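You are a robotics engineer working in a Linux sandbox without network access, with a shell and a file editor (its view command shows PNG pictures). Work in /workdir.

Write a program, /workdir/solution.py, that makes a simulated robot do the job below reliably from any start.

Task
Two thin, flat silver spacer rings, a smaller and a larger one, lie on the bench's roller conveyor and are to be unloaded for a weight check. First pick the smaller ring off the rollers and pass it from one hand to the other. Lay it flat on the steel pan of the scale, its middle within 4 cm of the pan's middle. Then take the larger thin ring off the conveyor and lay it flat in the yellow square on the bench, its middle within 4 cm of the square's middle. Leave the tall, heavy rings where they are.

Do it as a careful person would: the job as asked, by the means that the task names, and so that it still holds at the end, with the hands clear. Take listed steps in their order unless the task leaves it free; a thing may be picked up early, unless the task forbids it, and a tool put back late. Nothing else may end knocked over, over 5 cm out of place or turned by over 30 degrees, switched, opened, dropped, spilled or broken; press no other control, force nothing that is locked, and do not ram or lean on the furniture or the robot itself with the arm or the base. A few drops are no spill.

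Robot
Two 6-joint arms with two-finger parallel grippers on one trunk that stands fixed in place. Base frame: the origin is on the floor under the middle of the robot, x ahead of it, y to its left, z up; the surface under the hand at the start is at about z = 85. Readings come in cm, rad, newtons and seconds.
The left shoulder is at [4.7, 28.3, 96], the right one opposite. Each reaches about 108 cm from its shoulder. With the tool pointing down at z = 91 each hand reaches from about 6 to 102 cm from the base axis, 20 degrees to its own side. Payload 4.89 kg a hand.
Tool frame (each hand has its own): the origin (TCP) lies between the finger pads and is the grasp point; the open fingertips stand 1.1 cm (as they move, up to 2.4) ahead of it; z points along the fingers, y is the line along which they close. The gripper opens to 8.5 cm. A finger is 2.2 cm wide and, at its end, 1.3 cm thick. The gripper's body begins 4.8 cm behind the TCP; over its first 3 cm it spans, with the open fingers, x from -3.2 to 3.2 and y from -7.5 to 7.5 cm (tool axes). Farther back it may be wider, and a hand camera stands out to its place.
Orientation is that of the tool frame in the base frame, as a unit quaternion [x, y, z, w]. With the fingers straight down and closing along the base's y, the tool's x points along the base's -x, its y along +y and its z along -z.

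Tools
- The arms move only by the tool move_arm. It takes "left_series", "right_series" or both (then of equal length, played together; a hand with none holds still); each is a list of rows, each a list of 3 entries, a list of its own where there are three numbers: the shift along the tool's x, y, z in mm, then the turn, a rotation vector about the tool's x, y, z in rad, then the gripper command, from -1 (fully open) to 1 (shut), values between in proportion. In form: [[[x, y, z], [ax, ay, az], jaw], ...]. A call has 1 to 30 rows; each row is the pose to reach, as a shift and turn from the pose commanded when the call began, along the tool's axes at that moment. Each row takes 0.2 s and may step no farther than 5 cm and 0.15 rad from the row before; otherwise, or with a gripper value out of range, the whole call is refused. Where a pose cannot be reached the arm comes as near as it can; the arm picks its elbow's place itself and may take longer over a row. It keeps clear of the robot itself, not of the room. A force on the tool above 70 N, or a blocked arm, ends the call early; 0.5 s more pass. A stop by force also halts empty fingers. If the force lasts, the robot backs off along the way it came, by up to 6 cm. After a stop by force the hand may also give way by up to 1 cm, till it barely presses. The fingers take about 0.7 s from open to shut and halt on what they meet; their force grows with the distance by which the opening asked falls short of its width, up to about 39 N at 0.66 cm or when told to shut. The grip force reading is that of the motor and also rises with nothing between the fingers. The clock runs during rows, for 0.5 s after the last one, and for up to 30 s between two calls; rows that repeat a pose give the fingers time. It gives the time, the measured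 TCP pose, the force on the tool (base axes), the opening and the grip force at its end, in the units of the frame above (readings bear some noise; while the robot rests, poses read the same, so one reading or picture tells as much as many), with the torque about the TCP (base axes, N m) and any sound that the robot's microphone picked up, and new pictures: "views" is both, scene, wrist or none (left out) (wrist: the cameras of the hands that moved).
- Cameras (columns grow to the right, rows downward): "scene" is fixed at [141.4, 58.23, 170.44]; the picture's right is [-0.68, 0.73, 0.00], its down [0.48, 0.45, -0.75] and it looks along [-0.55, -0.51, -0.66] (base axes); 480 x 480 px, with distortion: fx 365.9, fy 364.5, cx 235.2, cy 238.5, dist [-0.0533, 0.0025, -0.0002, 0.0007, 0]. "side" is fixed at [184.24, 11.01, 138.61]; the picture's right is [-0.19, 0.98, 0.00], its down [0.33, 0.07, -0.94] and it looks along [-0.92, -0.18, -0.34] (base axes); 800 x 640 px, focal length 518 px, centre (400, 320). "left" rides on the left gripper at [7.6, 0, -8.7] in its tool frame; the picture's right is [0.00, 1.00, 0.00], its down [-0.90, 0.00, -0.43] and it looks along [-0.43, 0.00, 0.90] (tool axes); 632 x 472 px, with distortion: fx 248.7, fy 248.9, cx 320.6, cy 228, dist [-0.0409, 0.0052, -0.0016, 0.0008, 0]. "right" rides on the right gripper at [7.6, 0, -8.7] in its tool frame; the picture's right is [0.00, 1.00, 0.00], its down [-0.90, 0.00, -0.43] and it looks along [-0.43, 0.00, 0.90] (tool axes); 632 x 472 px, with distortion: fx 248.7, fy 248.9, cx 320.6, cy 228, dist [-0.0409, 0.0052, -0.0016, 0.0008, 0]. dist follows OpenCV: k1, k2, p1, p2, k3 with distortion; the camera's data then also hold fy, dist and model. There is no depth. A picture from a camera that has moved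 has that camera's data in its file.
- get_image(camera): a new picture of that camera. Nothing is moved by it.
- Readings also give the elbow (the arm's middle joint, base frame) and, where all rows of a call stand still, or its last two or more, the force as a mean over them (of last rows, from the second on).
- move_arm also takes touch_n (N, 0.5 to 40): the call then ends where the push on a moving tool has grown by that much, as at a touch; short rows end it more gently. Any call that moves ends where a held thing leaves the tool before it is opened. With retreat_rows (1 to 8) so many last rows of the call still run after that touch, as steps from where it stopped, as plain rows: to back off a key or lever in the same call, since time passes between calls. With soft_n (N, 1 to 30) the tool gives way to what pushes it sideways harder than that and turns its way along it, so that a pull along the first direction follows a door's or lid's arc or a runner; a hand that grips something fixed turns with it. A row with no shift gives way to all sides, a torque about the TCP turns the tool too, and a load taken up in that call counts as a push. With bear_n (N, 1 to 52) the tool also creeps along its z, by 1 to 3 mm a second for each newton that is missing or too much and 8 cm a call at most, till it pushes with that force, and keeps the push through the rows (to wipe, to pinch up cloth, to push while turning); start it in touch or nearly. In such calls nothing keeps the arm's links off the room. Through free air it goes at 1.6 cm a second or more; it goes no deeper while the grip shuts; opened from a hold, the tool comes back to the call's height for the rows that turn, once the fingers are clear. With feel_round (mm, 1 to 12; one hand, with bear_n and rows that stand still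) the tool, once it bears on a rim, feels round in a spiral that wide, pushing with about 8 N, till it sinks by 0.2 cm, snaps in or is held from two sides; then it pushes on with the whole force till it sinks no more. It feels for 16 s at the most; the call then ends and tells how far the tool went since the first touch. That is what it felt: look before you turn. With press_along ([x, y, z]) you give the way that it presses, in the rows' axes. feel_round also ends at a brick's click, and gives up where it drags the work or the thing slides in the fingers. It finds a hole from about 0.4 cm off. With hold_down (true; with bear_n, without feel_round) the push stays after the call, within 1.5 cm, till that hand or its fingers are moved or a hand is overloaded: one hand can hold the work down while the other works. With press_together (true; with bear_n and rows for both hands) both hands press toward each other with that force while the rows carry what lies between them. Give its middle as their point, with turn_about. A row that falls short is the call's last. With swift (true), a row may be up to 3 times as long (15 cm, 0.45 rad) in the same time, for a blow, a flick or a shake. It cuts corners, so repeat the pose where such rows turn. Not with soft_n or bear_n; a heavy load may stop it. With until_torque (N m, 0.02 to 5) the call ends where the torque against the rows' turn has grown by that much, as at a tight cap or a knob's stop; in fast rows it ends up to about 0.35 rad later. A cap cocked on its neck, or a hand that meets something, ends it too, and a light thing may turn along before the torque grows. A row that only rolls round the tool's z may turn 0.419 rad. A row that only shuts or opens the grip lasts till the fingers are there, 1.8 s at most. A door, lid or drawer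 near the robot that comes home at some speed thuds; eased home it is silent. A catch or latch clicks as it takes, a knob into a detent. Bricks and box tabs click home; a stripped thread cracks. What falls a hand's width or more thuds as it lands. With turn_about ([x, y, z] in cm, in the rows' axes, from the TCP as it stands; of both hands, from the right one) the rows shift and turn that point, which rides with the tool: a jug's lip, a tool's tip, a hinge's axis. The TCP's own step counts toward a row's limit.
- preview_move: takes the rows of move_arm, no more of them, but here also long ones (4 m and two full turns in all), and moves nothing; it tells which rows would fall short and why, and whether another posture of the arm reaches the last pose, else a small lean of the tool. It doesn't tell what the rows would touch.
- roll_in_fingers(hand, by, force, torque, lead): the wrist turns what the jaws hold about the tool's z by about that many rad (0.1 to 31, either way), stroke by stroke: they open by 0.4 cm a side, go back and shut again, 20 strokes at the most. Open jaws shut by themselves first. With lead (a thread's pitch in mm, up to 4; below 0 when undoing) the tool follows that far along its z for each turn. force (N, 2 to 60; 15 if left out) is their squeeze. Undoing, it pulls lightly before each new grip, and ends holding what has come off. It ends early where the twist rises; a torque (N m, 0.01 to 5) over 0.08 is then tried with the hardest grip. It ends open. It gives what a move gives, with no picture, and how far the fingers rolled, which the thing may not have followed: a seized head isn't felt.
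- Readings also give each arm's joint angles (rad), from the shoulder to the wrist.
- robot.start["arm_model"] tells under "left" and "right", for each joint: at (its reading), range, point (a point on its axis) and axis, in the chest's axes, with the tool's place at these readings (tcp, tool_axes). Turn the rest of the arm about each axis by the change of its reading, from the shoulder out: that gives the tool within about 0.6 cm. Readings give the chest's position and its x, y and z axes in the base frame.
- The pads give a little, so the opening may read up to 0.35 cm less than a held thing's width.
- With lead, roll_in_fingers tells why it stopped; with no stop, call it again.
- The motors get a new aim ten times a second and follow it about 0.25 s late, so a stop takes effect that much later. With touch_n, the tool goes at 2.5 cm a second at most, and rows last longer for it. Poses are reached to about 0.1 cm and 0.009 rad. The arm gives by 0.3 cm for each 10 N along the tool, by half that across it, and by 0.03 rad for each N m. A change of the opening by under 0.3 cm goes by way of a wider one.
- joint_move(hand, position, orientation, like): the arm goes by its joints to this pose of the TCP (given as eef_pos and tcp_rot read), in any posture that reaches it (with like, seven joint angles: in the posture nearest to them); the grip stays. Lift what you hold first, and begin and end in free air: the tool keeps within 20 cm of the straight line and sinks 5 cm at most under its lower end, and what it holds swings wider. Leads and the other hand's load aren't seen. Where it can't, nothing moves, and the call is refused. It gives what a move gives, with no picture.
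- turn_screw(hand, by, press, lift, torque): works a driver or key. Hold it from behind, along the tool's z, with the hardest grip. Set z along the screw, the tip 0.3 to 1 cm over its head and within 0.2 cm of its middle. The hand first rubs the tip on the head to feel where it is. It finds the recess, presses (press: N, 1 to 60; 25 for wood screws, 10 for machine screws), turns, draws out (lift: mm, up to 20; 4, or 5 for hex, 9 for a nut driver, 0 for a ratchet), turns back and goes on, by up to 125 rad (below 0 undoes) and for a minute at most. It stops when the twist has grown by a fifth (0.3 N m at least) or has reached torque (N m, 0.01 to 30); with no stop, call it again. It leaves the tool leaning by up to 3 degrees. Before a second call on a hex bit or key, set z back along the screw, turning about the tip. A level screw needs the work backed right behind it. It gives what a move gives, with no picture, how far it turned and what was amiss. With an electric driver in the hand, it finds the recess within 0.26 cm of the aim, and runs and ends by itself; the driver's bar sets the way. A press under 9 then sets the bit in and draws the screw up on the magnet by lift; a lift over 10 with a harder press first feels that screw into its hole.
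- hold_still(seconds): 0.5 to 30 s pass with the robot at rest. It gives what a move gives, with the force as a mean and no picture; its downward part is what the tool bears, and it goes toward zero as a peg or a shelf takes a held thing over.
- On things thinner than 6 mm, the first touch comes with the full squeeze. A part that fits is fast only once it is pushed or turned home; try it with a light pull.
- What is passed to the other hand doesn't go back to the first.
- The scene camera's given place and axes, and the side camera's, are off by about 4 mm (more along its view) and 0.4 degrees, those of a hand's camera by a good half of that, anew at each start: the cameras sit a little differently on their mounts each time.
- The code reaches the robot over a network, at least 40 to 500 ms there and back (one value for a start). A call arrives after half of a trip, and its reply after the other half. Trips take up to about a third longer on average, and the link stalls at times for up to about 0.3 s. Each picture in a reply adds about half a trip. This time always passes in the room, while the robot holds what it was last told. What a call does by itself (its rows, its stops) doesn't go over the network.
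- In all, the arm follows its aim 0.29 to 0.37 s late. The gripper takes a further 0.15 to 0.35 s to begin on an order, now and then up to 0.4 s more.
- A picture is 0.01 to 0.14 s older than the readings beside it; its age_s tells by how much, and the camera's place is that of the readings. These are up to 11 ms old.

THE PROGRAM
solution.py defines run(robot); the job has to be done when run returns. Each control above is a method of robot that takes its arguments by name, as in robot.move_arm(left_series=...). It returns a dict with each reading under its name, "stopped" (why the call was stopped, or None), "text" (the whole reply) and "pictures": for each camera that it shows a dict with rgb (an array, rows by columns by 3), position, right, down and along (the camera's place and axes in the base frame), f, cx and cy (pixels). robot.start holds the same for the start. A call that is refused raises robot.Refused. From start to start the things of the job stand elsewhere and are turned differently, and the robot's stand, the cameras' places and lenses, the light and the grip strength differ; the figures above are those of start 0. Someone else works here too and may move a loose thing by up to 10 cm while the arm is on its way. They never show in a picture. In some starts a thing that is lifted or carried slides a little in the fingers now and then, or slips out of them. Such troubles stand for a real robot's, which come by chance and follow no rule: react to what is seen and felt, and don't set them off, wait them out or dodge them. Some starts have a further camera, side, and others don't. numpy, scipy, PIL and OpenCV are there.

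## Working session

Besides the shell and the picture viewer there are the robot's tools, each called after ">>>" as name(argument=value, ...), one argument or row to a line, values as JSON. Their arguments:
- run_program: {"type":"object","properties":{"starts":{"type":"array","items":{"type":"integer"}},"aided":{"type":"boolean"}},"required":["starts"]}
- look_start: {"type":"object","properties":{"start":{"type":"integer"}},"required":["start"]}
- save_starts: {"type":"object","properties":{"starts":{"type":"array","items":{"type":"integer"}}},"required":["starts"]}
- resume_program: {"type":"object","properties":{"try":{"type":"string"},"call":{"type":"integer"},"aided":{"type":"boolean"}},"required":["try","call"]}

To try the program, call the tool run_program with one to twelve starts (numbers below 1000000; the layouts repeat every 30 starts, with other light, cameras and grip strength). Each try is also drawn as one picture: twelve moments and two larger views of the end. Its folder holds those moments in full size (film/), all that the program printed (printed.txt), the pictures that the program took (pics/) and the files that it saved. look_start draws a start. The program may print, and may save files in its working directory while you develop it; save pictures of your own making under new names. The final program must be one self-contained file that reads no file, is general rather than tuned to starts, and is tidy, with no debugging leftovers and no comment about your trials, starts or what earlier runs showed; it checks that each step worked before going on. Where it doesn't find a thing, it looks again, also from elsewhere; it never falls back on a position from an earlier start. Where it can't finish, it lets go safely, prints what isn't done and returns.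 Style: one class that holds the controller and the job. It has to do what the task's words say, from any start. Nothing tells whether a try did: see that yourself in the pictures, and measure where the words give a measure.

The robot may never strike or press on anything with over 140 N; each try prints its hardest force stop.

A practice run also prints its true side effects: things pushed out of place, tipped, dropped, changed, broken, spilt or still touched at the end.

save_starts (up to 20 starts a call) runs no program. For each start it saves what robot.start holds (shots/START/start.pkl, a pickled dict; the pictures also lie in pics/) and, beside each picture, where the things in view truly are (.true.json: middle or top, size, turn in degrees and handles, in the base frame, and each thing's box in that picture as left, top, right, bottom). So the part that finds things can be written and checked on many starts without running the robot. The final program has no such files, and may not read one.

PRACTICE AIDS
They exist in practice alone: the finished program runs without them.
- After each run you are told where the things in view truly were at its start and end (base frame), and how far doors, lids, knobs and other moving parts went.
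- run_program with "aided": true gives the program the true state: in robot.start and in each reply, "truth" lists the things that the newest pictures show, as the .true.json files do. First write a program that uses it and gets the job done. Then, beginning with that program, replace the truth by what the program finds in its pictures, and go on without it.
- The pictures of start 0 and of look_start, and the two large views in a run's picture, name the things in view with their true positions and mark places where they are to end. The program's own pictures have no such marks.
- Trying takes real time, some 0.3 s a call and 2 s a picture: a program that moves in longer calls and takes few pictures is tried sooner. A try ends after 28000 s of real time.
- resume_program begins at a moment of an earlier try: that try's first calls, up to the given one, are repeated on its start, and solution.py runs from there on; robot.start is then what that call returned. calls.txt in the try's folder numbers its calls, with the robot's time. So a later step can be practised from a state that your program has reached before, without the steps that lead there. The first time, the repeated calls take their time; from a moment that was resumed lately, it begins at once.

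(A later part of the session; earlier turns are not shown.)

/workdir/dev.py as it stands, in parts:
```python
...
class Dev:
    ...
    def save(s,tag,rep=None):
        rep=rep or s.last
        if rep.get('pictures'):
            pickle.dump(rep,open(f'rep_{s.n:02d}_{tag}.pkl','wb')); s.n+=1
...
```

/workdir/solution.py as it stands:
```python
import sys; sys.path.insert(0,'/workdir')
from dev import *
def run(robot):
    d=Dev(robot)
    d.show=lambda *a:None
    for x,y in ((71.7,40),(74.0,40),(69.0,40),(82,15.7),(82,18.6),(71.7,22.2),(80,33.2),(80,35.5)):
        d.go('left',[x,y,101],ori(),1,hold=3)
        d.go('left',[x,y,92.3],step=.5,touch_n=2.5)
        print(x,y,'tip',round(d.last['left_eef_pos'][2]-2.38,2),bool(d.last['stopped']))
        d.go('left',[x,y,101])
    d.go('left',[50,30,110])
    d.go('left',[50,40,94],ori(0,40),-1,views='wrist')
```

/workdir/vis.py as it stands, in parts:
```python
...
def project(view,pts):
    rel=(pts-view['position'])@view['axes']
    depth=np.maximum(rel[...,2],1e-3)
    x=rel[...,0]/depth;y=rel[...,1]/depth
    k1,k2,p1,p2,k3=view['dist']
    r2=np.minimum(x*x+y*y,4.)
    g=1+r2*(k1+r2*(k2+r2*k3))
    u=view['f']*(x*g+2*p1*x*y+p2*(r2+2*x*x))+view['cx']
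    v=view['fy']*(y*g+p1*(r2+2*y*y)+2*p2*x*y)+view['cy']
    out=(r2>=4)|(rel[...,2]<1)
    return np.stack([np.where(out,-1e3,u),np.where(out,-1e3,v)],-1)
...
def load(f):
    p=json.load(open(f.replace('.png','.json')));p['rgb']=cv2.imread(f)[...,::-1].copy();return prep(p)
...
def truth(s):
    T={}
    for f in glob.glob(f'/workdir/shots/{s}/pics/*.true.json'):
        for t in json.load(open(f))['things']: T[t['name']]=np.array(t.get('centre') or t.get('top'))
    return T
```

```bash
cd /workdir; cat > core.py <<'E'
"""Unload two spacer rings from a roller conveyor.

The small ring is pinched at its rim by the left hand, passed level to the right
hand and laid on the scale; the large ring is laid in the yellow square.
Lengths are in cm and angles in rad, in the base frame unless said otherwise.
"""
import itertools
from types import SimpleNamespace

import cv2
import numpy as np
from scipy import ndimage
from scipy.spatial.transform import Rotation

UP = np.array([0.0, 0.0, 1.0])

# The rings: outer radius, width of the rim, thickness.
RADIUS = {"small": 6.0, "large": 7.2}
RIM, THICK = 1.2, 0.8

# The furniture's dimensions; where it stands is found in the pictures.
BENCH = 85.0
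PAN_TOP = ROLLER_TOP = BENCH + 6.0
BUTTON_TOP, BUTTON_PITCH = BENCH + 7.1, 5.5
SQUARE_SIDE, PAN_SIDE = 33.0, 32.0
# Blocks (x from, x to, y from, y to, height over the bench). The conveyor's are
# measured from its green button, with x along the rollers and y along the track.
CONVEYOR_BLOCKS = (
    (-3.0, 36.0, -3.0, 6.0, 6.0),       # control box
    (-1.5, 7.0, -1.5, 1.5, 7.5),        # start and stop buttons
    (10.0, 24.0, -2.5, 2.5, 9.0),       # switches
    (28.5, 33.5, -2.0, 3.5, 11.0),      # emergency stop
    (-0.5, 36.5, 6.0, 8.6, 8.5),        # end plate
    (-0.5, 36.5, 6.0, 170.0, 6.0),      # rollers
    (-0.5, 1.7, 6.0, 170.0, 7.2),       # near rail
    (34.3, 36.5, 6.0, 170.0, 7.2),      # far rail
    (-0.5, 1.7, 12.0, 15.0, 10.3),      # reflector
    (34.3, 37.5, 12.0, 15.5, 10.3),     # light barrier
)
SCALE_BLOCKS = (
    (-16.0, 16.0, -16.0, 16.0, 6.0),    # pan
    (-21.5, -16.0, -10.5, 10.5, 4.5),   # display
)

# The gripper.
FULL_GAP, PINCH_GAP = 8.5, 3.6
TIP, FINGER_HALF_WIDTH = 2.38, 1.1
CAMERA = np.array([7.6, 0.0, -8.7])
# The two hands lean opposite ways along the rim, so that they clear each other.
GIVING_LEAN, LEAN_APART = np.radians(15), np.radians(27)

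CARRY_HIGH, CARRY_LOW, TRAVEL = BENCH + 12.5, BENCH + 6.0, BENCH + 18.0
MAX_STRETCH = 0.985
SURE = 0.42
TOLERANCE = 2.5
ATTEMPTS = 10


class RingUnloader:
    """The controller, the perception and the job."""

    def __init__(self, robot):
        self.robot = robot
        self.reading = robot.start
        self.arms = {hand: self.measure_arm(robot.start, hand) for hand in ("left", "right")}
        self.fixed_cameras = [name for name in ("scene", "side") if name in robot.start["pictures"]]
        self.jaw = {"left": -1.0, "right": -1.0}
        self.held = {"left": None, "right": None}
        self.camera_bias = {"left": np.zeros(3), "right": np.zeros(3)}
        self.last_seen = {"small": None, "large": None}
        self.square = self.pan = self.conveyor = None
        self.passed = False
        self.laid = {"small": False, "large": False}

    # ------------------------------------------------------------------ the job

    def run(self):
        try:
            self.survey()
            for _ in range(3):
                for name in ("small", "large"):
                    if not self.laid[name]:
                        self.unload(name)
                self.check_both()
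                if all(self.laid.values()):
                    break
        except (RuntimeError, self.robot.Refused) as trouble:
            print(f"Giving up: {trouble}")
            self.let_go_safely()
        self.report()

    def unload(self, name):
        """Bring one ring to its place, taking it up again wherever it is lost."""
        for _ in range(ATTEMPTS):
            hand = "right" if name == "small" and self.passed else "left"
            self.park(self.other(hand))
            ring = self.find_ring(hand, name)
            if ring is None:
                continue
            if self.in_place(ring):
                self.laid[name] = True
                return
            if not self.pick(hand, ring):
                continue
            if name == "small" and not self.passed:
                if not self.hand_over():
                    continue
                hand = "right"
            if self.deliver(hand, name):
                self.laid[name] = True
                return
        raise RuntimeError(f"the {name} ring could not be brought to its place")

    def goal(self, name):
        return (self.pan if name == "small" else self.square).origin + UP * THICK / 2

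    def in_place(self, ring):
        miss = ring.centre - self.goal(ring.name)
        return (np.hypot(*miss[:2]) < TOLERANCE and abs(miss[2]) < 1.0 and ring.normal[2] > 0.99
                and (self.passed or ring.name == "large"))

    def check_both(self):
        """With the hands clear, see that each ring still lies where it was laid."""
        self.park("left")
        for name in ("large", "small"):
            ring = self.inspect("right", name, self.goal(name))
            self.laid[name] = ring is not None and self.in_place(ring)
        self.park("right")

    def report(self):
        missing = [text for text, done in (
            ("passing the small ring between the hands", self.passed),
            ("laying the small ring on the pan", self.laid["small"]),
            ("laying the large ring in the square", self.laid["large"])) if not done]
        print("Not done: " + "; ".join(missing) if missing else "Both rings are in place.")

    def let_go_safely(self):
        for hand in self.held:
            try:
                if self.holding(hand):
                    self.set_down(hand)
                self.rise(hand)
            except (RuntimeError, self.robot.Refused) as trouble:
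                print(f"The {hand} hand could not be cleared: {trouble}")

    # --------------------------------------------------------------- picking up

    def pick(self, hand, ring):
        """Pinch the rim from above and lift. True if the ring is then in the hand."""
        grip = self.plan_grip(hand, ring)
        if grip is None:
            print(f"No clear grip on the {ring.name} ring.")
            return False
        position, axes = self.pinch_pose(ring, *grip)
        self.move(hand, position + 4.0 * ring.normal, axes, gap=PINCH_GAP)
        view = self.picture(hand)
        seen = self.fit_ring(view, ring.name, ring.centre, ring.normal, 0.4, 0.04)
        if seen.score < 0.8 * SURE or np.linalg.norm(seen.centre - ring.centre) > 1.5:
            print(f"The {ring.name} ring is no longer where it was seen.")
            return False
        ring = self.settled(seen)
        self.camera_bias[hand] = view.axes.T @ (seen.centre - ring.centre)
        position, axes = self.pinch_pose(ring, *grip)
        if not self.close_in(hand, position, axes, ring.normal):
            print(f"A finger met something on its way to the {ring.name} ring.")
            return False
        if not self.shut(hand, ring):
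            print(f"The fingers missed the {ring.name} ring.")
            self.release(hand, ring.normal)
            return False
        position, axes = self.pose(hand)
        return self.carry(hand, position + 3.0 * UP, axes, step=1.0) and self.check_hold(hand)

    def plan_grip(self, hand, ring):
        """The (turn, side, lean) of the best pinch that is in reach and clear of everything."""
        if ring.name == "small" and not self.passed:
            sides, leans = (-1,), (GIVING_LEAN,)
        else:
            sides, leans = (-1, 1), np.radians([0, 12, 20])
        options = []
        for grip in itertools.product(np.radians(np.arange(-150, 151, 10)), sides, leans):
            position, axes = self.pinch_pose(ring, *grip)
            stretch, twist = self.posture(hand, position + 4.0 * ring.normal, axes)
            room = self.clearance(position, axes, ring)
            if stretch > MAX_STRETCH or abs(twist) > 2.5 or room < 0.1:
                continue
            cost = (0.3 * abs(twist) + 3.0 * abs(grip[2]) + 12.0 * max(stretch - 0.93, 0.0)
                    + 1.5 * max(1.8 - room, 0.0))
            if ring.name == "large" or self.passed:
                cost += self.plan_laying(hand, self.in_tool(ring, position, axes), self.goal(ring.name), twist)[0]
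            options.append((cost, grip))
        return min(options)[1] if options else None

    @staticmethod
    def pinch_pose(ring, turn, side, lean, below=-0.05):
        """The tool pose with the rim between the fingertips.

        The hand is turned about the ring's axis, has the ring's middle to the given side along
        its y, and leans along the rim. Its lowest corner is so far below the ring's underside.
        """
        tilt = Rotation.align_vectors([ring.normal], [UP])[0].as_matrix()
        axes = tilt @ RingUnloader.hand_axes(turn, lean)
        rim = ring.centre - side * (RADIUS[ring.name] - RIM / 2) * axes[:, 1]
        tip = rim - ring.normal * (THICK / 2 + below - FINGER_HALF_WIDTH * abs(np.sin(lean)))
        return tip - TIP * axes[:, 2], axes

    def clearance(self, position, axes, ring):
        """How near the gripper comes to the furniture and to the other ring."""
        half = PINCH_GAP / 2
        outline = ((1.1, half, TIP), (1.1, half + 1.3, TIP), (1.1, half + 1.5, 0.0), (1.4, half + 3.0, -2.0),
                   (3.2, 3.5, -4.8), (1.5, 7.5, -4.8), (4.0, 4.0, -12.0), (5.0, 5.0, -24.0))
        points = [(sx * x, sy * y, z) for x, y, z in outline for sx in (-1, 0, 1) for sy in (-1, 1)]
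        points += [CAMERA + (x, y, 2.0) for x in (-2, 2) for y in (-2, 2)]
        points = position + np.array(points) @ axes.T + 0.25 * UP
        if points[:, 2].min() < BENCH:
            return 0.0
        room = 10.0
        for frame, blocks in self.furniture():
            gaps = self.block_gaps(frame, blocks, points)
            lower = points[:, 2:] < BENCH + np.array(blocks)[:, 4]
            room = min(room, gaps[lower].min(initial=room))
        other = self.last_seen["large" if ring.name == "small" else "small"]
        if other is not None:
            low = points[points[:, 2] < other.centre[2] + 1.0]
            apart = np.linalg.norm((low - other.centre)[:, :2], axis=1) - RADIUS[other.name]
            room = min(room, apart.min(initial=room))
        return room

    def close_in(self, hand, position, axes, normal):
        """Bring the open fingers down round the rim. False if they touch something too early."""
        self.move(hand, position + 1.5 * normal, axes, step=1.0, touch_n=4)
        self.move(hand, position, axes, step=0.4, touch_n=3)
        short = (self.pose(hand)[0] - position) @ normal
        if short > 0.1 and not self.reading["stopped"]:
            self.move(hand, position, axes, step=0.1, touch_n=3)
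            short = (self.pose(hand)[0] - position) @ normal
        if short > 0.4:
            self.move(hand, position + 5.0 * normal, axes, step=1.5)
        return short <= 0.4

    def shut(self, hand, ring):
        self.set_gap(hand, 0.0)
        if self.holding(hand):
            self.held[hand] = self.in_tool(ring, *self.pose(hand))
        return self.holding(hand)

    def release(self, hand, normal=UP):
        self.set_gap(hand, PINCH_GAP)
        self.held[hand] = None
        position, axes = self.pose(hand)
        self.move(hand, position + 4.0 * normal, axes, step=1.0)

    def holding(self, hand):
        return self.jaw[hand] == 1.0 and 0.7 < self.reading[f"{hand}_finger_gap"] < 2.0

    def check_hold(self, hand):
        """Measure how the ring sits in the fingers now. False if it has left them."""
        view = self.picture(hand)
        if not self.holding(hand):
            return self.lost(hand)
        ring = self.held_ring(hand)
        bias = view.axes @ self.camera_bias[hand]
        seen = self.fit_ring(view, ring.name, ring.centre + bias, ring.normal, 0.3, 0.05)
        if seen.score < 1.2 * SURE:
            wider = self.fit_in_fingers(view, hand, ring, bias)
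            seen = max(seen, wider, key=lambda fit: fit.score)
        if seen.score > 0.7 * SURE:
            seen.centre = seen.centre - bias
            self.held[hand] = self.in_tool(seen, *self.pose(hand))
        return True

    def fit_in_fingers(self, view, hand, ring, bias):
        """Fit a ring that may have swung or sagged about the fingertips."""
        position, axes = self.pose(hand)
        tip = position + (TIP - THICK / 2) * axes[:, 2]
        fits = []
        for sag, swing in itertools.product((-0.5, -0.25, 0.0, 0.25, 0.5), (-0.3, 0.0, 0.3)):
            turn = Rotation.from_rotvec(axes @ (sag, swing, 0.0))
            fits.append(self.fit_ring(view, ring.name, tip + turn.apply(ring.centre - tip) + bias,
                                      turn.apply(ring.normal), 0.4, 0.1, starts=1))
        return max(fits, key=lambda fit: fit.score)

    def lost(self, hand):
        ring = self.held_ring(hand)
        print(f"The {ring.name} ring has slipped out of the {hand} hand.")
        self.last_seen[ring.name] = ring
        self.held[hand] = None
        return False

    def held_ring(self, hand):
        position, axes = self.pose(hand)
        held = self.held[hand]
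        return SimpleNamespace(name=held.name, centre=position + axes @ held.centre, normal=axes @ held.normal)

    @staticmethod
    def in_tool(ring, position, axes):
        return SimpleNamespace(name=ring.name, centre=axes.T @ (ring.centre - position), normal=axes.T @ ring.normal)

    # ------------------------------------------------------- passing and laying

    def hand_over(self):
        """Pass the small ring, level and low over the bare bench, from left to right."""
        meeting = self.square.origin + self.square.axes @ (-SQUARE_SIDE / 2, 0.0, 0.0)
        meeting[2] = CARRY_LOW + 1.0
        if not self.transport("left", meeting, 0.0):
            return False
        ring = self.held_ring("left")
        position, axes = self.taking_pose(ring)
        self.travel("right", position + (0.0, -10.0, 8.0), axes, PINCH_GAP)
        for height in (3.5, 2.0, 2.0):
            self.move("right", position + height * ring.normal, axes, step=2.0, touch_n=6)
            if not self.check_hold("left"):
                return False
            ring, aimed = self.held_ring("left"), position
            position, axes = self.taking_pose(ring)
            if np.linalg.norm(position - aimed) < 0.4:
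                break
        if not self.close_in("right", position, axes, ring.normal) or not self.shut("right", ring):
            print("The right hand did not get hold of the small ring.")
            self.release("right")
            self.park("right")
            if self.holding("left"):
                self.set_down("left")
                return False
            return self.lost("left")
        self.release("left", ring.normal)
        if not self.holding("right"):
            return self.lost("right")
        self.passed = True
        self.park("left")
        return self.check_hold("right")

    def taking_pose(self, ring):
        """The right hand's pinch, across the ring from the left hand's."""
        position, axes = self.pose("left")
        tilt = Rotation.align_vectors([ring.normal], [UP])[0].as_matrix()
        across = tilt.T @ (position + TIP * axes[:, 2] - ring.centre)
        turn = np.arctan2(-across[0], across[1])
        fingers = Rotation.from_rotvec(-turn * UP).apply(tilt.T @ axes[:, 2])
        lean = min(np.arctan2(fingers[0], -fingers[2]) - LEAN_APART, 0.0)
        return self.pinch_pose(ring, turn, 1, lean, below=0.2)

    def deliver(self, hand, name):
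        """Carry the held ring to its place, lay it down and see that it lies there."""
        goal = self.goal(name)
        twist = self.posture(hand, *self.pose(hand))[1]
        turn = self.plan_laying(hand, self.held[hand], goal, twist)[1]
        if not (self.transport(hand, goal + 3.0 * UP, turn) and self.set_down(hand, goal, turn)):
            return False
        ring = self.inspect(hand, name, goal)
        return ring is not None and self.in_place(ring)

    def plan_laying(self, hand, held, goal, twist_now):
        """The (cost, turn) with which the hand best lays the ring at the goal."""
        options = []
        for turn in np.radians(np.arange(-130, 131, 10)):
            stretch, twist = self.posture(hand, *self.level_pose(held, goal + 3.0 * UP, turn))
            cost = 0.1 * abs(twist - twist_now) + 12.0 * max(stretch - 0.93, 0.0) + 100.0 * max(stretch - MAX_STRETCH, 0.0)
            options.append((cost + 10.0 * (abs(twist - twist_now) > 2.7 or abs(twist) > 2.5), turn))
        return min(options)

    def level_pose(self, held, centre, turn):
        """The tool pose that holds the ring level with its middle at the given place."""
        upright = self.hand_axes(turn, 0.0)
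        axes = Rotation.align_vectors([UP], [upright @ held.normal])[0].as_matrix() @ upright
        return centre - axes @ held.centre, axes

    def transport(self, hand, target, turn):
        """Carry the ring to the target, keeping it level, low and away from the controls."""
        points = self.route(self.held_ring(hand).centre, target)
        axes = self.pose(hand)[1]
        first_turn = np.arctan2(-axes[0, 1], axes[1, 1])
        lengths = np.cumsum([np.linalg.norm((b - a)[:2]) for a, b in zip(points, points[1:])]) + 1e-6
        for point, share in zip(points[1:], lengths / lengths[-1]):
            position, axes = self.level_pose(self.held[hand], point, first_turn + share * (turn - first_turn))
            if not self.carry(hand, self.within_reach(hand, position, axes), axes):
                return False
        return self.check_hold(hand)

    def route(self, start, end):
        """Waypoints from start to end that go round the control box and the scale's display."""
        corners = [start[:2]]
        x, y, _ = self.conveyor.axes.T @ (start - self.conveyor.origin)
        if y > -8.0:
            corners += [(self.conveyor.origin + self.conveyor.axes @ point)[:2]
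                        for point in ((min(x, -13.0), y, 0.0), (-13.0, -12.0, 0.0))]
        if end[2] > PAN_TOP and np.hypot(*(end - self.pan.origin)[:2]) < PAN_SIDE / 2:
            x, y, _ = self.pan.axes.T @ (start - self.pan.origin)
            if x < -10.0 or y > 26.0:
                corners.append((self.pan.origin + self.pan.axes @ (-6.0, 25.0, 0.0))[:2])
        corners.append(end[:2])
        heights = [max(CARRY_LOW, self.surface(np.linspace(a, b, 25), 8.0).max() + 3.0)
                   for a, b in zip(corners, corners[1:])]
        points = [start]
        for corner, before, after in zip(corners, [0.0] + heights, heights + [end[2]]):
            points.append(np.append(corner, max(before, after)))
        points.append(end)
        return [start] + [b for a, b in zip(points, points[1:]) if np.linalg.norm(b - a) > 0.5 or b is end]

    def carry(self, hand, position, axes, step=3.0, **options):
        self.move(hand, position, axes, step=step, **options)
        return self.holding(hand) or self.lost(hand)

    def set_down(self, hand, goal=None, turn=None):
        """Lower the ring till it touches, let go and lift the hand. Without a goal: right here."""
        position, axes = self.pose(hand)
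        if goal is None:
            goal = self.held_ring(hand).centre
            goal[2] = self.surface(goal, RADIUS[self.held[hand].name]) + THICK / 2
            position = position + goal - self.held_ring(hand).centre
        else:
            position, axes = self.level_pose(self.held[hand], goal, turn)
            position = self.within_reach(hand, position, axes)
        if not self.carry(hand, position + 1.5 * UP, axes, step=1.5):
            return False
        if not self.carry(hand, position - 0.8 * UP, axes, step=0.25, touch_n=2):
            return False
        self.last_seen[self.held[hand].name] = self.held_ring(hand)
        self.release(hand)
        return True

    # ------------------------------------------------------ finding the furniture

    def survey(self):
        """Find the square, the pan and the conveyor: roughly from afar, then from above."""
        views = [self.view(picture) for picture in self.robot.start["pictures"].values()]
        middle, whole = np.array([80.0, 0.0, 0.0]), (55.0, 90.0)
        for spot in ((75.0, -15.0), (75.0, -50.0), (65.0, 15.0), None):
            square = self.find_square(views, middle, whole)
            pan = square and self.find_pan(views, square, middle, whole)
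            conveyor = square and self.find_conveyor(views, square, middle, whole)
            if pan and conveyor:
                break
            if spot is None:
                raise RuntimeError("the square, the pan or the conveyor was not found")
            views.append(self.look("right", np.append(spot, BENCH), 42.0))
        near = (22.0, 22.0)
        views = [self.look("right", square.origin, 40.0)]
        self.square = self.find_square(views, square.origin, near) or square
        self.conveyor = self.find_conveyor(views, self.square, conveyor.origin, near) or conveyor
        views = [self.look("right", pan.origin, 36.0)]
        self.pan = self.find_pan(views, self.square, pan.origin, near) or pan

    def find_square(self, views, middle, half):
        def tape(rgb):
            return self.edge_field(np.minimum(rgb[..., :1], rgb[..., 1:2]) - rgb[..., 2:], 1.0, 3.0)
        field, points = self.plane_map(views, np.append(middle[:2], BENCH), half, tape)
        return self.best_square(field, points, SQUARE_SIDE, 1.5, 0.12)

    def find_pan(self, views, square, middle, half):
        field, points = self.plane_map(views, np.append(middle[:2], PAN_TOP), half,
                                       lambda rgb: self.edge_field(rgb, 0.8, 3.0))
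        apart = np.linalg.norm((points - square.origin)[..., :2], axis=2) > 0.8 * PAN_SIDE
        return self.best_square(field, points, PAN_SIDE, 1.0, 0.12, apart)

    def find_conveyor(self, views, square, middle, half):
        """Find the green button with the red one beside it; the conveyor is square to the tape."""
        def colours(rgb):
            red, green, blue = np.moveaxis(rgb, 2, 0)
            both = np.dstack([green - np.maximum(red, blue), red - np.maximum(green, blue)])
            return cv2.GaussianBlur(both, (0, 0), 1.5) - cv2.GaussianBlur(both, (0, 0), 6.0)
        field, points = self.plane_map(views, np.append(middle[:2], BUTTON_TOP), half, colours)
        cell = points[0, 1, 0] - points[0, 0, 0]
        options = []
        for quarter in range(4):
            axes = square.axes @ Rotation.from_rotvec(quarter * np.pi / 2 * UP).as_matrix()
            red = ndimage.shift(field[..., 1], -axes[1::-1, 0] * BUTTON_PITCH / cell, order=1)
            score = np.minimum(field[..., 0], red)
            best = np.unravel_index(score.argmax(), score.shape)
            options.append(SimpleNamespace(origin=points[best], axes=axes, score=score[best]))
        best = max(options, key=lambda frame: frame.score)
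        return best if best.score > 8.0 else None

    def plane_map(self, views, middle, half, feature, cell=0.4):
        """A feature of the pictures on a level plane, averaged over the cameras that see each point."""
        total, count = 0.0, 0.0
        for view in views:
            rgb, valid, points = self.rectify(view, middle, UP, half, cell)
            if view.on_hand:
                valid &= ndimage.minimum_filter(rgb.max(axis=2), 3) > 35
            total = total + feature(rgb) * valid[..., None]
            count = count + valid[..., None]
        return total / np.maximum(count, 1), points

    @staticmethod
    def best_square(field, points, side, blur, least, allowed=1.0):
        """The square with edges along all four sides and none inside, or None."""
        cell = points[0, 1, 0] - points[0, 0, 0]
        rows, columns = field.shape[:2]
        length, reach = int(side / cell) | 1, side / cell / 2
        inside = cv2.blur(np.hypot(field[..., 0], field[..., 1]), (int(0.8 * length),) * 2)
        field = cv2.GaussianBlur(field, (0, 0), blur)
        best = None
        for yaw in np.radians(np.arange(-44, 46, 2)):
            cos, sin = np.cos(yaw), np.sin(yaw)
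            along = field[..., 0] * np.cos(2 * yaw) + field[..., 1] * np.sin(2 * yaw)
            sides = []
            for sign, (dx, dy) in ((1, (cos, sin)), (-1, (-sin, cos))):
                kernel = np.zeros((length, length), np.float32)
                steps = np.linspace(-0.95 * reach, 0.95 * reach, 4 * length)
                np.add.at(kernel, (np.rint(length // 2 + steps * dx).astype(int),
                                   np.rint(length // 2 - steps * dy).astype(int)), sign / len(steps))
                lines = cv2.filter2D(along, -1, kernel, borderType=cv2.BORDER_CONSTANT)
                sides += [cv2.warpAffine(lines, np.array([[1, 0, way * dx], [0, 1, way * dy]]), (columns, rows))
                          for way in (-reach, reach)]
            score = (0.6 * np.mean(sides, axis=0) + 0.4 * np.min(sides, axis=0) - 0.5 * inside) * allowed
            peak = np.unravel_index(score.argmax(), score.shape)
            if best is None or score[peak] > best.score:
                best = SimpleNamespace(origin=points[peak], axes=Rotation.from_rotvec(yaw * UP).as_matrix(),
                                       score=score[peak])
        return best if best.score > least else None

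    def furniture(self):
        return (self.conveyor, CONVEYOR_BLOCKS), (self.pan, SCALE_BLOCKS)

    @staticmethod
    def block_gaps(frame, blocks, points):
        """The level distance from each point to each block; negative inside."""
        local = (np.atleast_2d(points)[:, :2] - frame.origin[:2]) @ frame.axes[:2, :2]
        x0, x1, y0, y1, _ = np.array(blocks).T
        x, y = local[:, :1], local[:, 1:]
        return np.max([x0 - x, x - x1, y0 - y, y - y1], axis=0)

    def surface(self, points, margin):
        """The height of the highest furniture within the margin of each point."""
        heights = [np.where(self.block_gaps(frame, blocks, points) < margin, np.array(blocks)[:, 4], 0.0).max(axis=1)
                   for frame, blocks in self.furniture()]
        return BENCH + np.max(heights, axis=0).reshape(np.shape(points)[:-1])

    # ---------------------------------------------------------- finding the rings

    def find_ring(self, hand, name):
        """Look where the ring was last, then wherever the cameras suggest, and confirm from close by."""
        last = self.last_seen[name]
        if last is not None:
            spot = np.append(last.centre[:2], self.surface(last.centre, 0.0))
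            ring = self.inspect(hand, name, spot)
            if ring is not None:
                return ring
        bed = self.conveyor.origin + self.conveyor.axes @ (18.0, 28.0, 0.0)
        for spot in (bed, self.square.origin, bed + self.conveyor.axes @ (-30.0, 0.0, 0.0), self.pan.origin):
            if not self.can_look(hand, spot):
                continue
            views = [self.look(hand, spot, 34.0)] + [self.picture(camera) for camera in self.fixed_cameras]
            for guess in self.ring_guesses(views, name):
                ring = self.inspect(hand, name, guess) if self.can_look(hand, guess) else None
                if ring is not None:
                    return ring
        print(f"The {name} ring was not found.")
        return None

    def ring_guesses(self, views, name):
        """The likeliest places of a ring lying flat on the bench, the rollers or the pan."""
        peaks = []
        for index, view in enumerate(views):
            for level in (BENCH, ROLLER_TOP):
                middle = np.append(self.square.origin[:2], level + THICK / 2)
                peaks += [(score, index, centre)
                          for score, centre in self.ring_peaks(view, name, middle, UP, (45.0, 90.0), 6)
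                          if self.surface(centre, -2.0) <= level + 2.0 and level <= self.surface(centre, 2.0)]
        votes = []
        for _, _, centre in peaks:
            support = [max([score for score, index, other in peaks
                            if index == camera and np.linalg.norm(other - centre) < 3.5], default=0.2)
                       for camera in range(len(views))]
            votes.append((sum(support) + max(support), centre))
        guesses = []
        for _, centre in sorted(votes, key=lambda vote: -vote[0]):
            if all(np.linalg.norm(centre - guess) > 8.0 for guess in guesses):
                guesses.append(centre)
        return guesses[:2]

    def inspect(self, hand, name, spot):
        """Find the ring near the spot with the hand's camera; None if it is not seen there."""
        for swing in (0.0, 0.6):
            view = self.look(hand, spot, max(21.0, BENCH + 26.0 - spot[2]), swing)
            ring = self.ring_near(view, name, spot)
            if ring is not None:
                self.last_seen[name] = ring
                if np.linalg.norm((ring.centre - spot)[:2]) > 8.0:
                    return self.inspect(hand, name, ring.centre)
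                other = "large" if name == "small" else "small"
                self.last_seen[other] = self.ring_near(view, other, spot) or self.last_seen[other]
                return ring
        return None

    def ring_near(self, view, name, spot):
        fits = []
        for level in (BENCH, ROLLER_TOP):
            middle = np.append(spot[:2], level + THICK / 2)
            for _, centre in self.ring_peaks(view, name, middle, UP, (30.0, 30.0), 3):
                if self.surface(centre, -2.0) <= level + 2.0 and level <= self.surface(centre, 4.0):
                    fits.append(self.fit_ring(view, name, centre, UP, 0.4, 0.06))
        fits = [fit for fit in fits if fit.score > SURE and self.rests(fit)]
        return self.settled(max(fits, key=lambda fit: fit.score)) if fits else None

    def rests(self, ring):
        """Whether a ring so placed would lie on the furniture, neither in it nor floating."""
        underside = ring.centre - ring.normal * THICK / 2 + RADIUS[ring.name] * self.circle(ring.normal, 48)
        sunk = (self.surface(underside, -1.2) - underside[:, 2]).max()
        afloat = (underside[:, 2] - self.surface(underside, 1.2)).min()
        return sunk < 1.0 and afloat < 1.0

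    @staticmethod
    def settled(ring):
        """A ring that is seen to lie flat takes the height of what it lies on."""
        for level in (BENCH, ROLLER_TOP):
            if ring.normal[2] > np.cos(0.05) and abs(ring.centre[2] - THICK / 2 - level) < 0.7:
                return SimpleNamespace(name=ring.name, centre=np.append(ring.centre[:2], level + THICK / 2),
                                       normal=UP, score=ring.score)
        return ring

    def ring_peaks(self, view, name, middle, normal, half, count, cell=0.25):
        """The (score, centre) of the most ring-like places on a plane."""
        rgb, valid, points = self.rectify(view, middle, normal, half, cell)
        field = self.edge_field(rgb, 0.8, 1.2) * valid[..., None]
        size = int((RADIUS[name] + 1.0) / cell)
        y, x = np.mgrid[-size:size + 1, -size:size + 1] * cell
        distance, angle = np.hypot(x, y), np.arctan2(y, x)
        edges = []
        for radius in (RADIUS[name], RADIUS[name] - RIM):
            band = np.exp(-0.5 * ((distance - radius) / cell) ** 2)
            edges.append(sum(cv2.filter2D(field[..., k], -1, wave(2 * angle) * band / band.sum(),
                                          borderType=cv2.BORDER_CONSTANT)
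                             for k, wave in enumerate((np.cos, np.sin))))
        score = (sum(edges) + np.minimum(*edges)) / 3
        peaks = np.nonzero((score == ndimage.maximum_filter(score, int(3.0 / cell))) & (score > 0.1))
        order = np.argsort(-score[peaks])[:count]
        return list(zip(score[peaks][order], points[peaks][order]))

    def fit_ring(self, view, name, centre, normal, shift, tilt, starts=3):
        """Refine a ring's pose against the picture's edges by the cross-entropy method."""
        random = np.random.default_rng(0)
        across = self.plane_axes(normal)
        ray = (centre - view.position) / np.linalg.norm(centre - view.position)

        def poses(x):
            normals = normal + x[:, 3:] @ across
            return centre + x[:, :3] @ [*across, ray], normals / np.linalg.norm(normals, axis=1, keepdims=True)

        weights = np.linspace(2.0, 0.3, 26)
        weights /= weights.sum()
        results = []
        for _ in range(starts):
            mean, spread = np.zeros(5), np.diag(np.square([shift, shift, 1.5 * shift, tilt, tilt]))
            for _ in range(9):
                trials = random.multivariate_normal(mean, spread, 260)
                trials[0] = mean
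                elite = trials[np.argsort(-self.ring_scores(view, name, *poses(trials), 48))[:len(weights)]]
                moved = weights @ elite - mean
                mean = mean + moved
                spread = 1.1 * ((elite - mean).T * weights) @ (elite - mean) + 0.15 * spread + 0.3 * np.outer(moved, moved)
            results.append(mean)
        centres, normals = poses(np.array(results))
        scores = self.ring_scores(view, name, centres, normals, 96)
        best = scores.argmax()
        return SimpleNamespace(name=name, centre=centres[best], normal=normals[best], score=scores[best])

    def ring_scores(self, view, name, centres, normals, samples):
        """How well the outer and the inner outline of each given ring follow the picture's edges."""
        facing = normals * np.sign(((view.position - centres) * normals).sum(axis=1, keepdims=True))
        outward, half = self.circle(facing, samples), facing[:, None] * THICK / 2
        scores = []
        for radius, wall_side in ((RADIUS[name], 1), (RADIUS[name] - RIM, -1)):
            wall = centres[:, None] + radius * outward
            upper, lower = self.project(view, wall + half), self.project(view, wall - half)
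            tangent = np.roll(upper, -1, axis=1) - np.roll(upper, 1, axis=1)
            angle = 2 * np.arctan2(tangent[..., 0], -tangent[..., 1])
            direction = np.dstack([np.cos(angle), np.sin(angle)])
            on_upper, on_lower = ((self.sample(view.edges, pixels) * direction).sum(axis=2) for pixels in (upper, lower))
            wall_seen = wall_side * ((view.position - wall) * outward).sum(axis=2) > 0
            scores.append(np.where(wall_seen, 0.65 * on_lower + 0.55 * on_upper, on_upper).mean(axis=1))
        return (sum(scores) + np.minimum(*scores)) / 3

    # ------------------------------------------------------------------ pictures

    def look(self, hand, spot, height, swing=0.0):
        """Take a picture of the spot with the hand's camera, from that height over it."""
        self.travel(hand, *self.look_pose(hand, spot, height, swing), FULL_GAP)
        return self.picture(hand)

    def look_pose(self, hand, spot, height, swing=0.0):
        offset = spot - self.arms[hand].base
        turn = np.arctan2(offset[1], offset[0]) + swing
        for lean in np.radians(np.arange(5, 46, 5)):
            axes = self.hand_axes(turn, lean)
            back = height * np.tan(lean + 0.2) * np.array([np.cos(turn), np.sin(turn), 0.0])
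            position = spot + height * UP - back - axes @ CAMERA
            if self.posture(hand, position, axes)[0] < 0.96:
                break
        return self.within_reach(hand, position, axes), axes

    def can_look(self, hand, spot):
        return np.hypot(*(spot - self.arms[hand].base)[:2]) < 105.0

    def picture(self, camera):
        reply = self.robot.get_image(camera=camera)
        self.reading = {**self.reading, **reply}
        return self.view(reply["pictures"][camera])

    def view(self, picture):
        rgb = np.asarray(picture["rgb"], np.float32)
        position = np.array(picture["position"], float)
        axes = Rotation.from_matrix(np.array([picture[key] for key in ("right", "down", "along")]).T).as_matrix()
        on_hand = any(np.linalg.norm(position - self.pose(hand)[0]) < 15.0 for hand in self.arms)
        return SimpleNamespace(
            rgb=rgb, position=position, axes=axes, on_hand=on_hand, edges=self.edge_field(rgb, 0.8, 1.2),
            focal=np.array([picture["f"], picture.get("fy", picture["f"])]),
            principal=np.array([picture["cx"], picture["cy"]]), dist=picture.get("dist", np.zeros(5)))

    @staticmethod
    def project(view, points):
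        local = (points - view.position) @ view.axes
        x, y = np.moveaxis(local[..., :2] / np.maximum(local[..., 2:], 1e-3), -1, 0)
        k1, k2, p1, p2, k3 = view.dist
        r2 = np.minimum(x * x + y * y, 4.0)
        gain = 1 + r2 * (k1 + r2 * (k2 + r2 * k3))
        bent = np.stack([x * gain + 2 * p1 * x * y + p2 * (r2 + 2 * x * x),
                         y * gain + p1 * (r2 + 2 * y * y) + 2 * p2 * x * y], axis=-1)
        return np.where((r2 < 4.0)[..., None], bent * view.focal + view.principal, -1e3).astype(np.float32)

    @staticmethod
    def sample(image, pixels):
        return cv2.remap(image, pixels, None, cv2.INTER_LINEAR)

    def rectify(self, view, middle, normal, half, cell):
        """The picture as it lies on a plane: colours, where they are valid, and the plane's points."""
        x_axis, y_axis = self.plane_axes(normal)
        x, y = (np.arange(-size, size + cell / 2, cell) for size in half)
        points = middle + x[None, :, None] * x_axis + y[:, None, None] * y_axis
        pixels = self.project(view, points)
        valid = ((pixels > 1) & (pixels < np.array(view.rgb.shape[1::-1]) - 2)).all(axis=2)
        return self.sample(view.rgb, pixels), ndimage.minimum_filter(valid, 5), points

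    @staticmethod
    def edge_field(image, blur, floor):
        """Each pixel's edge direction as a doubled-angle vector, scaled by the local contrast."""
        image = np.atleast_3d(cv2.GaussianBlur(image, (0, 0), blur))
        gx, gy = (np.atleast_3d(cv2.Scharr(image, -1, *order, scale=1 / 32)) for order in ((1, 0), (0, 1)))
        xx, yy, xy = (gx * gx).mean(axis=2), (gy * gy).mean(axis=2), (gx * gy).mean(axis=2)
        contrast = cv2.GaussianBlur(xx + yy, (0, 0), 2.0) + 0.5 * (xx + yy) + floor ** 2
        return np.dstack([(xx - yy) / contrast, 2 * xy / contrast])

    @staticmethod
    def plane_axes(normal):
        first = np.cross((0.0, 1.0, 1e-3), normal)
        first /= np.linalg.norm(first, axis=-1, keepdims=True)
        return np.array([first, np.cross(normal, first)])

    @staticmethod
    def circle(normal, samples):
        first, second = RingUnloader.plane_axes(normal)[..., None, :]
        angles = np.linspace(0.0, 2 * np.pi, samples, endpoint=False)[:, None]
        return first * np.cos(angles) + second * np.sin(angles)

    # ---------------------------------------------------------------------- arms

    def pose(self, hand):
        return (np.array(self.reading[f"{hand}_eef_pos"], float),
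                Rotation.from_quat(self.reading[f"{hand}_tcp_rot"]).as_matrix())

    def move(self, hand, position, axes, gap=None, step=4.0, wait=0, **options):
        """Go to the pose in a straight line, easing in and out. False if the robot stopped short."""
        if gap is not None:
            self.jaw[hand] = 1.0 - 2.0 * gap / FULL_GAP
        here, here_axes = self.pose(hand)
        shift = here_axes.T @ (position - here)
        turn = Rotation.from_matrix(here_axes.T @ axes).as_rotvec()
        count = int(np.ceil(max(np.linalg.norm(shift) / step, np.linalg.norm(turn) / 0.13, 1.0)))
        if count > 27:
            halfway = (here + position) / 2, here_axes @ Rotation.from_rotvec(turn / 2).as_matrix()
            return all(self.move(hand, *pose, step=step, **options) for pose in (halfway, (position, axes)))
        pace = [0.5] + [1.0] * (count - 1) + [0.5] if count > 1 else [1.0]
        shares = np.cumsum(pace + [0.0] * wait) / count
        rows = [[(10 * share * shift).tolist(), (share * turn).tolist(), self.jaw[hand]] for share in shares]
        self.reading = self.robot.move_arm(**{f"{hand}_series": rows}, **options)
        return not self.reading["stopped"]

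    def set_gap(self, hand, gap):
        self.jaw[hand] = 1.0 - 2.0 * gap / FULL_GAP
        rows = [[[0.0] * 3, [0.0] * 3, self.jaw[hand]]] * 3
        self.reading = self.robot.move_arm(**{f"{hand}_series": rows})

    def rise(self, hand):
        position, axes = self.pose(hand)
        if position[2] < TRAVEL - 1.0:
            self.move(hand, self.within_reach(hand, np.append(position[:2], TRAVEL), axes), axes)

    def travel(self, hand, position, axes, gap):
        """Take the empty hand to a pose, over everything on the bench."""
        self.rise(hand)
        if abs(self.posture(hand, *self.pose(hand))[1] - self.posture(hand, position, axes)[1]) > 2.7:
            self.move(hand, *self.look_pose(hand, np.append(self.pose(hand)[0][:2], BENCH), 30.0))
        self.move(hand, np.append(position[:2], max(position[2], TRAVEL - 1.0)), axes, gap)
        if position[2] < TRAVEL - 1.0:
            self.move(hand, position, axes)

    def park(self, hand):
        """Draw the hand back in front of its own shoulder."""
        position = np.append(self.arms[hand].base[:2] + (46.0, 0.0), TRAVEL + 9.0)
        if np.linalg.norm(self.pose(hand)[0] - position) > 3.0:
            self.travel(hand, position, self.hand_axes(0.0, 0.0), FULL_GAP)

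    @staticmethod
    def other(hand):
        return "left" if hand == "right" else "right"

    @staticmethod
    def hand_axes(turn, lean):
        """Fingers down, turned about the vertical and leaning forward about their closing line."""
        return Rotation.from_euler("ZY", (turn, np.pi - lean)).as_matrix()

    @staticmethod
    def measure_arm(start, hand):
        """The arm's base and link lengths, from the robot's own model."""
        model = start["arm_model"][hand]
        point, axis = np.array(model["point"]), np.array(model["axis"])
        wrist = point[5] + axis[5] * ((point[6] - point[5]) @ axis[5])
        links = [np.linalg.norm(np.cross(point[b] - point[a], axis[1])) for a, b in ((1, 3), (3, 4))]
        return SimpleNamespace(base=point[0] + start["chest position"], length=sum(links),
                               sideways=(wrist - point[0]) @ axis[1], wrist=np.linalg.norm(wrist - point[5]),
                               tool=np.linalg.norm(model["tcp"] - wrist))

    def posture(self, hand, position, axes):
        """How far the arm is stretched at this pose (1 is straight), and how far its wrist is twisted."""
        arm = self.arms[hand]
        wrist = position - arm.tool * axes[:, 2] - arm.base
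        heading = np.arctan2(wrist[1], wrist[0]) - np.arcsin(np.clip(arm.sideways / np.hypot(*wrist[:2]), -1, 1))
        sideways = np.array([-np.sin(heading), np.cos(heading), 0.0])
        link = np.cross(axes[:, 2], sideways)
        link /= np.linalg.norm(link)
        stretch = np.linalg.norm(np.cross(wrist - arm.wrist * link, sideways)) / arm.length
        return stretch, np.arctan2(-link @ axes[:, 1], -link @ axes[:, 0])

    def within_reach(self, hand, position, axes):
        """The position, drawn toward the arm's base as far as its reach demands."""
        inward = np.append((self.arms[hand].base - position)[:2], 0.0)
        for share in np.arange(0.0, 0.5, 0.002):
            if self.posture(hand, position + share * inward, axes)[0] <= MAX_STRETCH:
                break
        return position + share * inward


def run(robot):
    RingUnloader(robot).run()
E
cat > t4.py <<'E'
import pickle,time,sys,numpy as np
from types import SimpleNamespace as NS
import core
from vis import truth
np.set_printoptions(precision=2,suppress=True,linewidth=200)
for s in range(30):
    st=pickle.load(open(f'shots/{s}/start.pkl','rb'));T=truth(s)
    J=core.RingUnloader(NS(start=st))
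    line=f'{s:2d}'
    for names in (('scene','left','right','side'),('scene','left','right')):
        t0=time.time()
        views=[J.view(st['pictures'][n]) for n in names]
        mid,whole=np.array([80.,0,0]),(55,90)
        sq=J.find_square(views,mid,whole);pan=sq and J.find_pan(views,sq,mid,whole);cv=sq and J.find_conveyor(views,sq,mid,whole)
        f=lambda F,t:'None' if F is None else f'{F.score:.2f} e{np.hypot(*(F.origin-t)[:2]):.1f} y{np.degrees(np.arctan2(F.axes[1,0],F.axes[0,0])):.0f}'
        line+=f" | {f(sq,T['yellow square'])}; {f(pan,T['scale pan'])}; {f(cv,T['yellow square']+[-13,22.7,0])}"
    print(line,f'{time.time()-t0:.1f}')
print(J.arms,J.posture('left',*J.pose('left')),st['left_joint angles'],J.hand_axes(0,.26))
E
python3 t4.py
```

```text
 0 | 0.49 e0.4 y0; 0.27 e0.1 y0; 50.40 e0.3 y0 | 0.44 e0.8 y0; 0.28 e1.1 y0; 49.17 e0.1 y0 7.0
 1 | 0.41 e1.1 y0; 0.35 e0.1 y0; 54.02 e0.2 y0 | 0.50 e1.0 y0; 0.46 e0.1 y0; 66.16 e0.4 y0 6.2
 2 | 0.57 e0.4 y0; 0.40 e0.4 y0; 68.20 e0.2 y0 | 0.55 e0.4 y0; 0.47 e0.3 y0; 70.75 e0.2 y0 6.9
 3 | 0.41 e1.2 y0; 0.34 e0.7 y0; 62.96 e0.3 y0 | 0.50 e1.2 y0; 0.45 e0.6 y0; 61.64 e0.3 y0 6.1
 4 | 0.59 e0.2 y0; 0.27 e0.6 y0; 47.92 e0.5 y0 | 0.58 e0.2 y0; 0.32 e1.0 y0; 48.36 e0.5 y0 6.0
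 5 | 0.57 e0.4 y0; 0.50 e0.3 y0; 64.35 e0.5 y0 | 0.60 e0.4 y0; 0.56 e0.3 y0; 67.72 e0.5 y0 5.6
 6 | 0.60 e0.4 y0; 0.49 e0.6 y0; 50.91 e0.4 y0 | 0.60 e0.4 y0; 0.42 e0.3 y0; 54.85 e0.4 y0 5.7
 7 | 0.59 e0.6 y0; 0.34 e0.6 y0; 54.51 e0.4 y0 | 0.59 e0.6 y0; 0.31 e0.5 y0; 54.02 e0.6 y0 6.3
 8 | 0.53 e0.3 y0; 0.35 e0.5 y0; 54.72 e0.1 y0 | 0.50 e0.6 y0; 0.28 e0.7 y0; 60.36 e0.4 y0 5.9
 9 | 0.57 e0.8 y0; 0.29 e0.7 y0; 61.36 e0.1 y0 | 0.59 e0.8 y0; 0.29 e1.2 y0; 68.00 e0.1 y0 6.9
10 | 0.52 e0.4 y0; 0.48 e0.1 y0; 56.72 e0.4 y0 | 0.48 e0.9 y0; 0.63 e0.5 y0; 64.40 e0.4 y0 6.3
11 | 0.45 e0.4 y0; 0.28 e0.6 y0; 60.63 e0.4 y0 | 0.53 e0.0 y0; 0.30 e0.6 y0; 62.53 e0.9 y0 6.0
12 | 0.58 e0.7 y0; 0.39 e0.4 y0; 69.17 e0.1 y0 | 0.58 e1.0 y0; 0.39 e0.3 y0; 70.97 e0.3 y0 6.0
13 | 0.38 e0.0 y0; 0.37 e0.5 y0; 68.11 e0.5 y0 | 0.53 e0.8 y0; 0.34 e0.3 y-2; 66.62 e0.5 y0 5.7
14 | 0.58 e0.4 y0; 0.47 e0.9 y0; 52.51 e0.7 y0 | 0.58 e1.2 y0; 0.54 e0.5 y0; 67.67 e0.4 y0 5.8
15 | 0.57 e1.1 y0; 0.31 e0.1 y0; 56.00 e1.1 y0 | 0.56 e1.1 y0; 0.28 e0.3 y0; 72.98 e1.1 y0 5.9
16 | 0.44 e0.6 y0; 0.33 e1.3 y0; 74.35 e0.3 y0 | 0.53 e0.6 y0; 0.33 e0.1 y0; 72.64 e0.3 y0 5.8
17 | 0.53 e0.6 y0; 0.32 e0.9 y0; 70.22 e1.3 y0 | 0.55 e0.6 y0; 0.31 e0.6 y0; 71.27 e0.9 y0 6.4
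18 | 0.46 e0.4 y0; 0.27 e0.4 y-2; 73.02 e0.7 y0 | 0.50 e0.7 y0; 0.27 e0.4 y-2; 78.68 e1.1 y0 6.6
19 | 0.42 e0.3 y0; 0.31 e1.0 y0; 46.10 e0.3 y0 | 0.51 e0.6 y0; 0.42 e0.5 y0; 54.82 e0.1 y0 6.1
20 | 0.51 e0.4 y0; 0.46 e0.4 y0; 62.91 e0.2 y0 | 0.58 e0.4 y0; 0.50 e0.4 y-2; 62.71 e0.5 y0 6.1
21 | 0.51 e1.1 y0; 0.39 e0.3 y0; 67.11 e0.5 y0 | 0.58 e0.4 y0; 0.48 e0.1 y0; 63.32 e0.5 y0 6.9
22 | 0.43 e0.2 y0; 0.26 e2.7 y0; 53.67 e1.2 y0 | 0.59 e0.2 y0; 0.38 e1.0 y0; 82.11 e1.2 y0 6.0
23 | 0.46 e0.2 y0; 0.29 e0.9 y0; 72.23 e0.2 y0 | 0.40 e0.7 y0; 0.29 e0.9 y0; 81.17 e0.2 y0 5.8
24 | 0.48 e0.6 y0; 0.35 e0.1 y0; 52.79 e0.4 y0 | 0.58 e0.6 y0; 0.39 e0.7 y0; 64.83 e0.4 y0 5.7
25 | 0.59 e0.6 y0; 0.31 e0.1 y2; 61.79 e0.4 y0 | 0.58 e0.6 y0; 0.40 e0.1 y0; 68.00 e0.4 y0 5.9
26 | 0.43 e0.6 y0; 0.51 e0.3 y0; 65.37 e0.2 y0 | 0.53 e1.1 y0; 0.57 e0.3 y0; 73.06 e0.2 y0 5.7
27 | 0.51 e0.3 y0; 0.33 e0.1 y0; 53.41 e0.1 y0 | 0.56 e0.3 y0; 0.39 e0.7 y0; 55.82 e0.4 y0 6.0
28 | 0.46 e0.9 y0; 0.39 e0.6 y0; 69.84 e0.6 y0 | 0.37 e0.9 y0; 0.39 e0.6 y0; 75.39 e0.6 y0 6.8
29 | 0.56 e1.2 y0; 0.47 e0.5 y0; 51.10 e0.6 y0 | 0.54 e1.2 y0; 0.68 e0.5 y0; 46.53 e0.6 y0 6.0
{'left': namespace(base=array([ 6., 42., 96.]), length=np.float64(81.7094216434929), sideways=np.float64(-13.399500000000003), wrist=np.float64(10.004624932813874), tool=np.float64(24.210000302661896)), 'right': namespace(base=array([  6., -42.,  96.]), length=np.float64(81.69165762850227), sideways=np.float64(13.403062999999998), wrist=np.float64(10.000190449334), tool=np.float64(24.198004297306063))} (np.float64(0.605359981800404), np.float64(-0.9698289924399441)) [-0.97, -0.326, 0.0, 1.843, 1.517, 1.571, -0.97] [[-0.97  0.    0.26]
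 [ 0.    1.    0.  ]
 [-0.26  0.   -0.97]]
```

```bash
cd /workdir; cat > tail.py <<'E'


# ---- development logger
import traceback, functools
np.set_printoptions(precision=2, suppress=True, linewidth=200)
class Logged(RingUnloader):
    def log(self, *a):
        print(f"[{self.reading['clock']:.1f}]", *a, file=self.f, flush=True)
    def tr(self, name):
        for t in self.reading.get('truth') or []:
            if t['name'] == name + ' spacer ring':
                return np.array(t['centre']), t['tilt']
    def cmp(self, ring):
        if ring is None: return None
        t = self.tr(ring.name)
        return f"{ring.name} {ring.centre} tilt {np.degrees(ring.normal[:2])} s {getattr(ring,'score',0):.2f} " + (f"ERR {ring.centre-t[0]} truetilt {t[1]}" if t else "")
    def move(self, hand, position, axes, *a, **k):
        r = super().move(hand, position, axes, *a, **k)
        p, A = self.pose(hand); R = self.reading
        self.log('  move', hand, p, 'err', p - position, f"{np.linalg.norm(Rotation.from_matrix(A.T@axes).as_rotvec()):.3f}", 'F', R[hand+'_wrist_force'], 'gap', R[hand+'_finger_gap'], 'el', R[hand+'_joint angles'][3], (R['stopped'] or '')[:90])
        return r
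    def set_gap(self, hand, gap):
        super().set_gap(hand, gap); R = self.reading
        self.log('  grip', hand, 'F', R[hand+'_wrist_force'], 'gap', R[hand+'_finger_gap'], R[hand+'_finger_force'], (R['stopped'] or '')[:90])
    def picture(self, camera):
        v = super().picture(camera); self.log('  pic', camera, *[(n, *self.tr(n)) for n in ('small', 'large') if self.tr(n)]); return v
    def ring_near(self, view, name, spot):
        r = super().ring_near(view, name, spot); self.log('near', name, spot, self.cmp(r)); return r
    def fit_ring(self, *a, **k):
        r = super().fit_ring(*a, **k); self.lastfit = r if k.get('starts') != 1 or r.score > self.lastfit.score else self.lastfit; return r
    def check_hold(self, hand):
        r = super().check_hold(hand)
        if r: self.log('HOLD', hand, f'{self.lastfit.score:.2f}', self.held[hand].centre, self.held[hand].normal, self.cmp(self.held_ring(hand)))
        return r
    def close_in(self, hand, *a):
        self.log('close_in', hand, self.cmp(self.lastfit)); return super().close_in(hand, *a)
    def plan_grip(self, hand, ring):
        g = super().plan_grip(hand, ring)
        self.log('GRIP', hand, g and (round(np.degrees(g[0])), g[1], round(np.degrees(g[2])), round(self.clearance(*self.pinch_pose(ring, *g), ring), 1), np.array(self.posture(hand, *self.pinch_pose(ring, *g))))); return g
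    def lost(self, hand):
        self.log('LOST', hand, self.held_ring(hand).centre); return super().lost(hand)
    def survey(self):
        super().survey()
        self.log('SURVEY', *[(F.origin, round(float(F.score), 2), round(np.degrees(np.arctan2(F.axes[1,0], F.axes[0,0])))) for F in (self.square, self.pan, self.conveyor)])
def run(robot):
    J = Logged(robot); J.f = open('log.txt', 'w')
    J.run()
E
cat > mk.sh <<'E'
cd /workdir; cat core.py tail.py > solution.py
E
sh mk.sh
```

```text
(no output)
```

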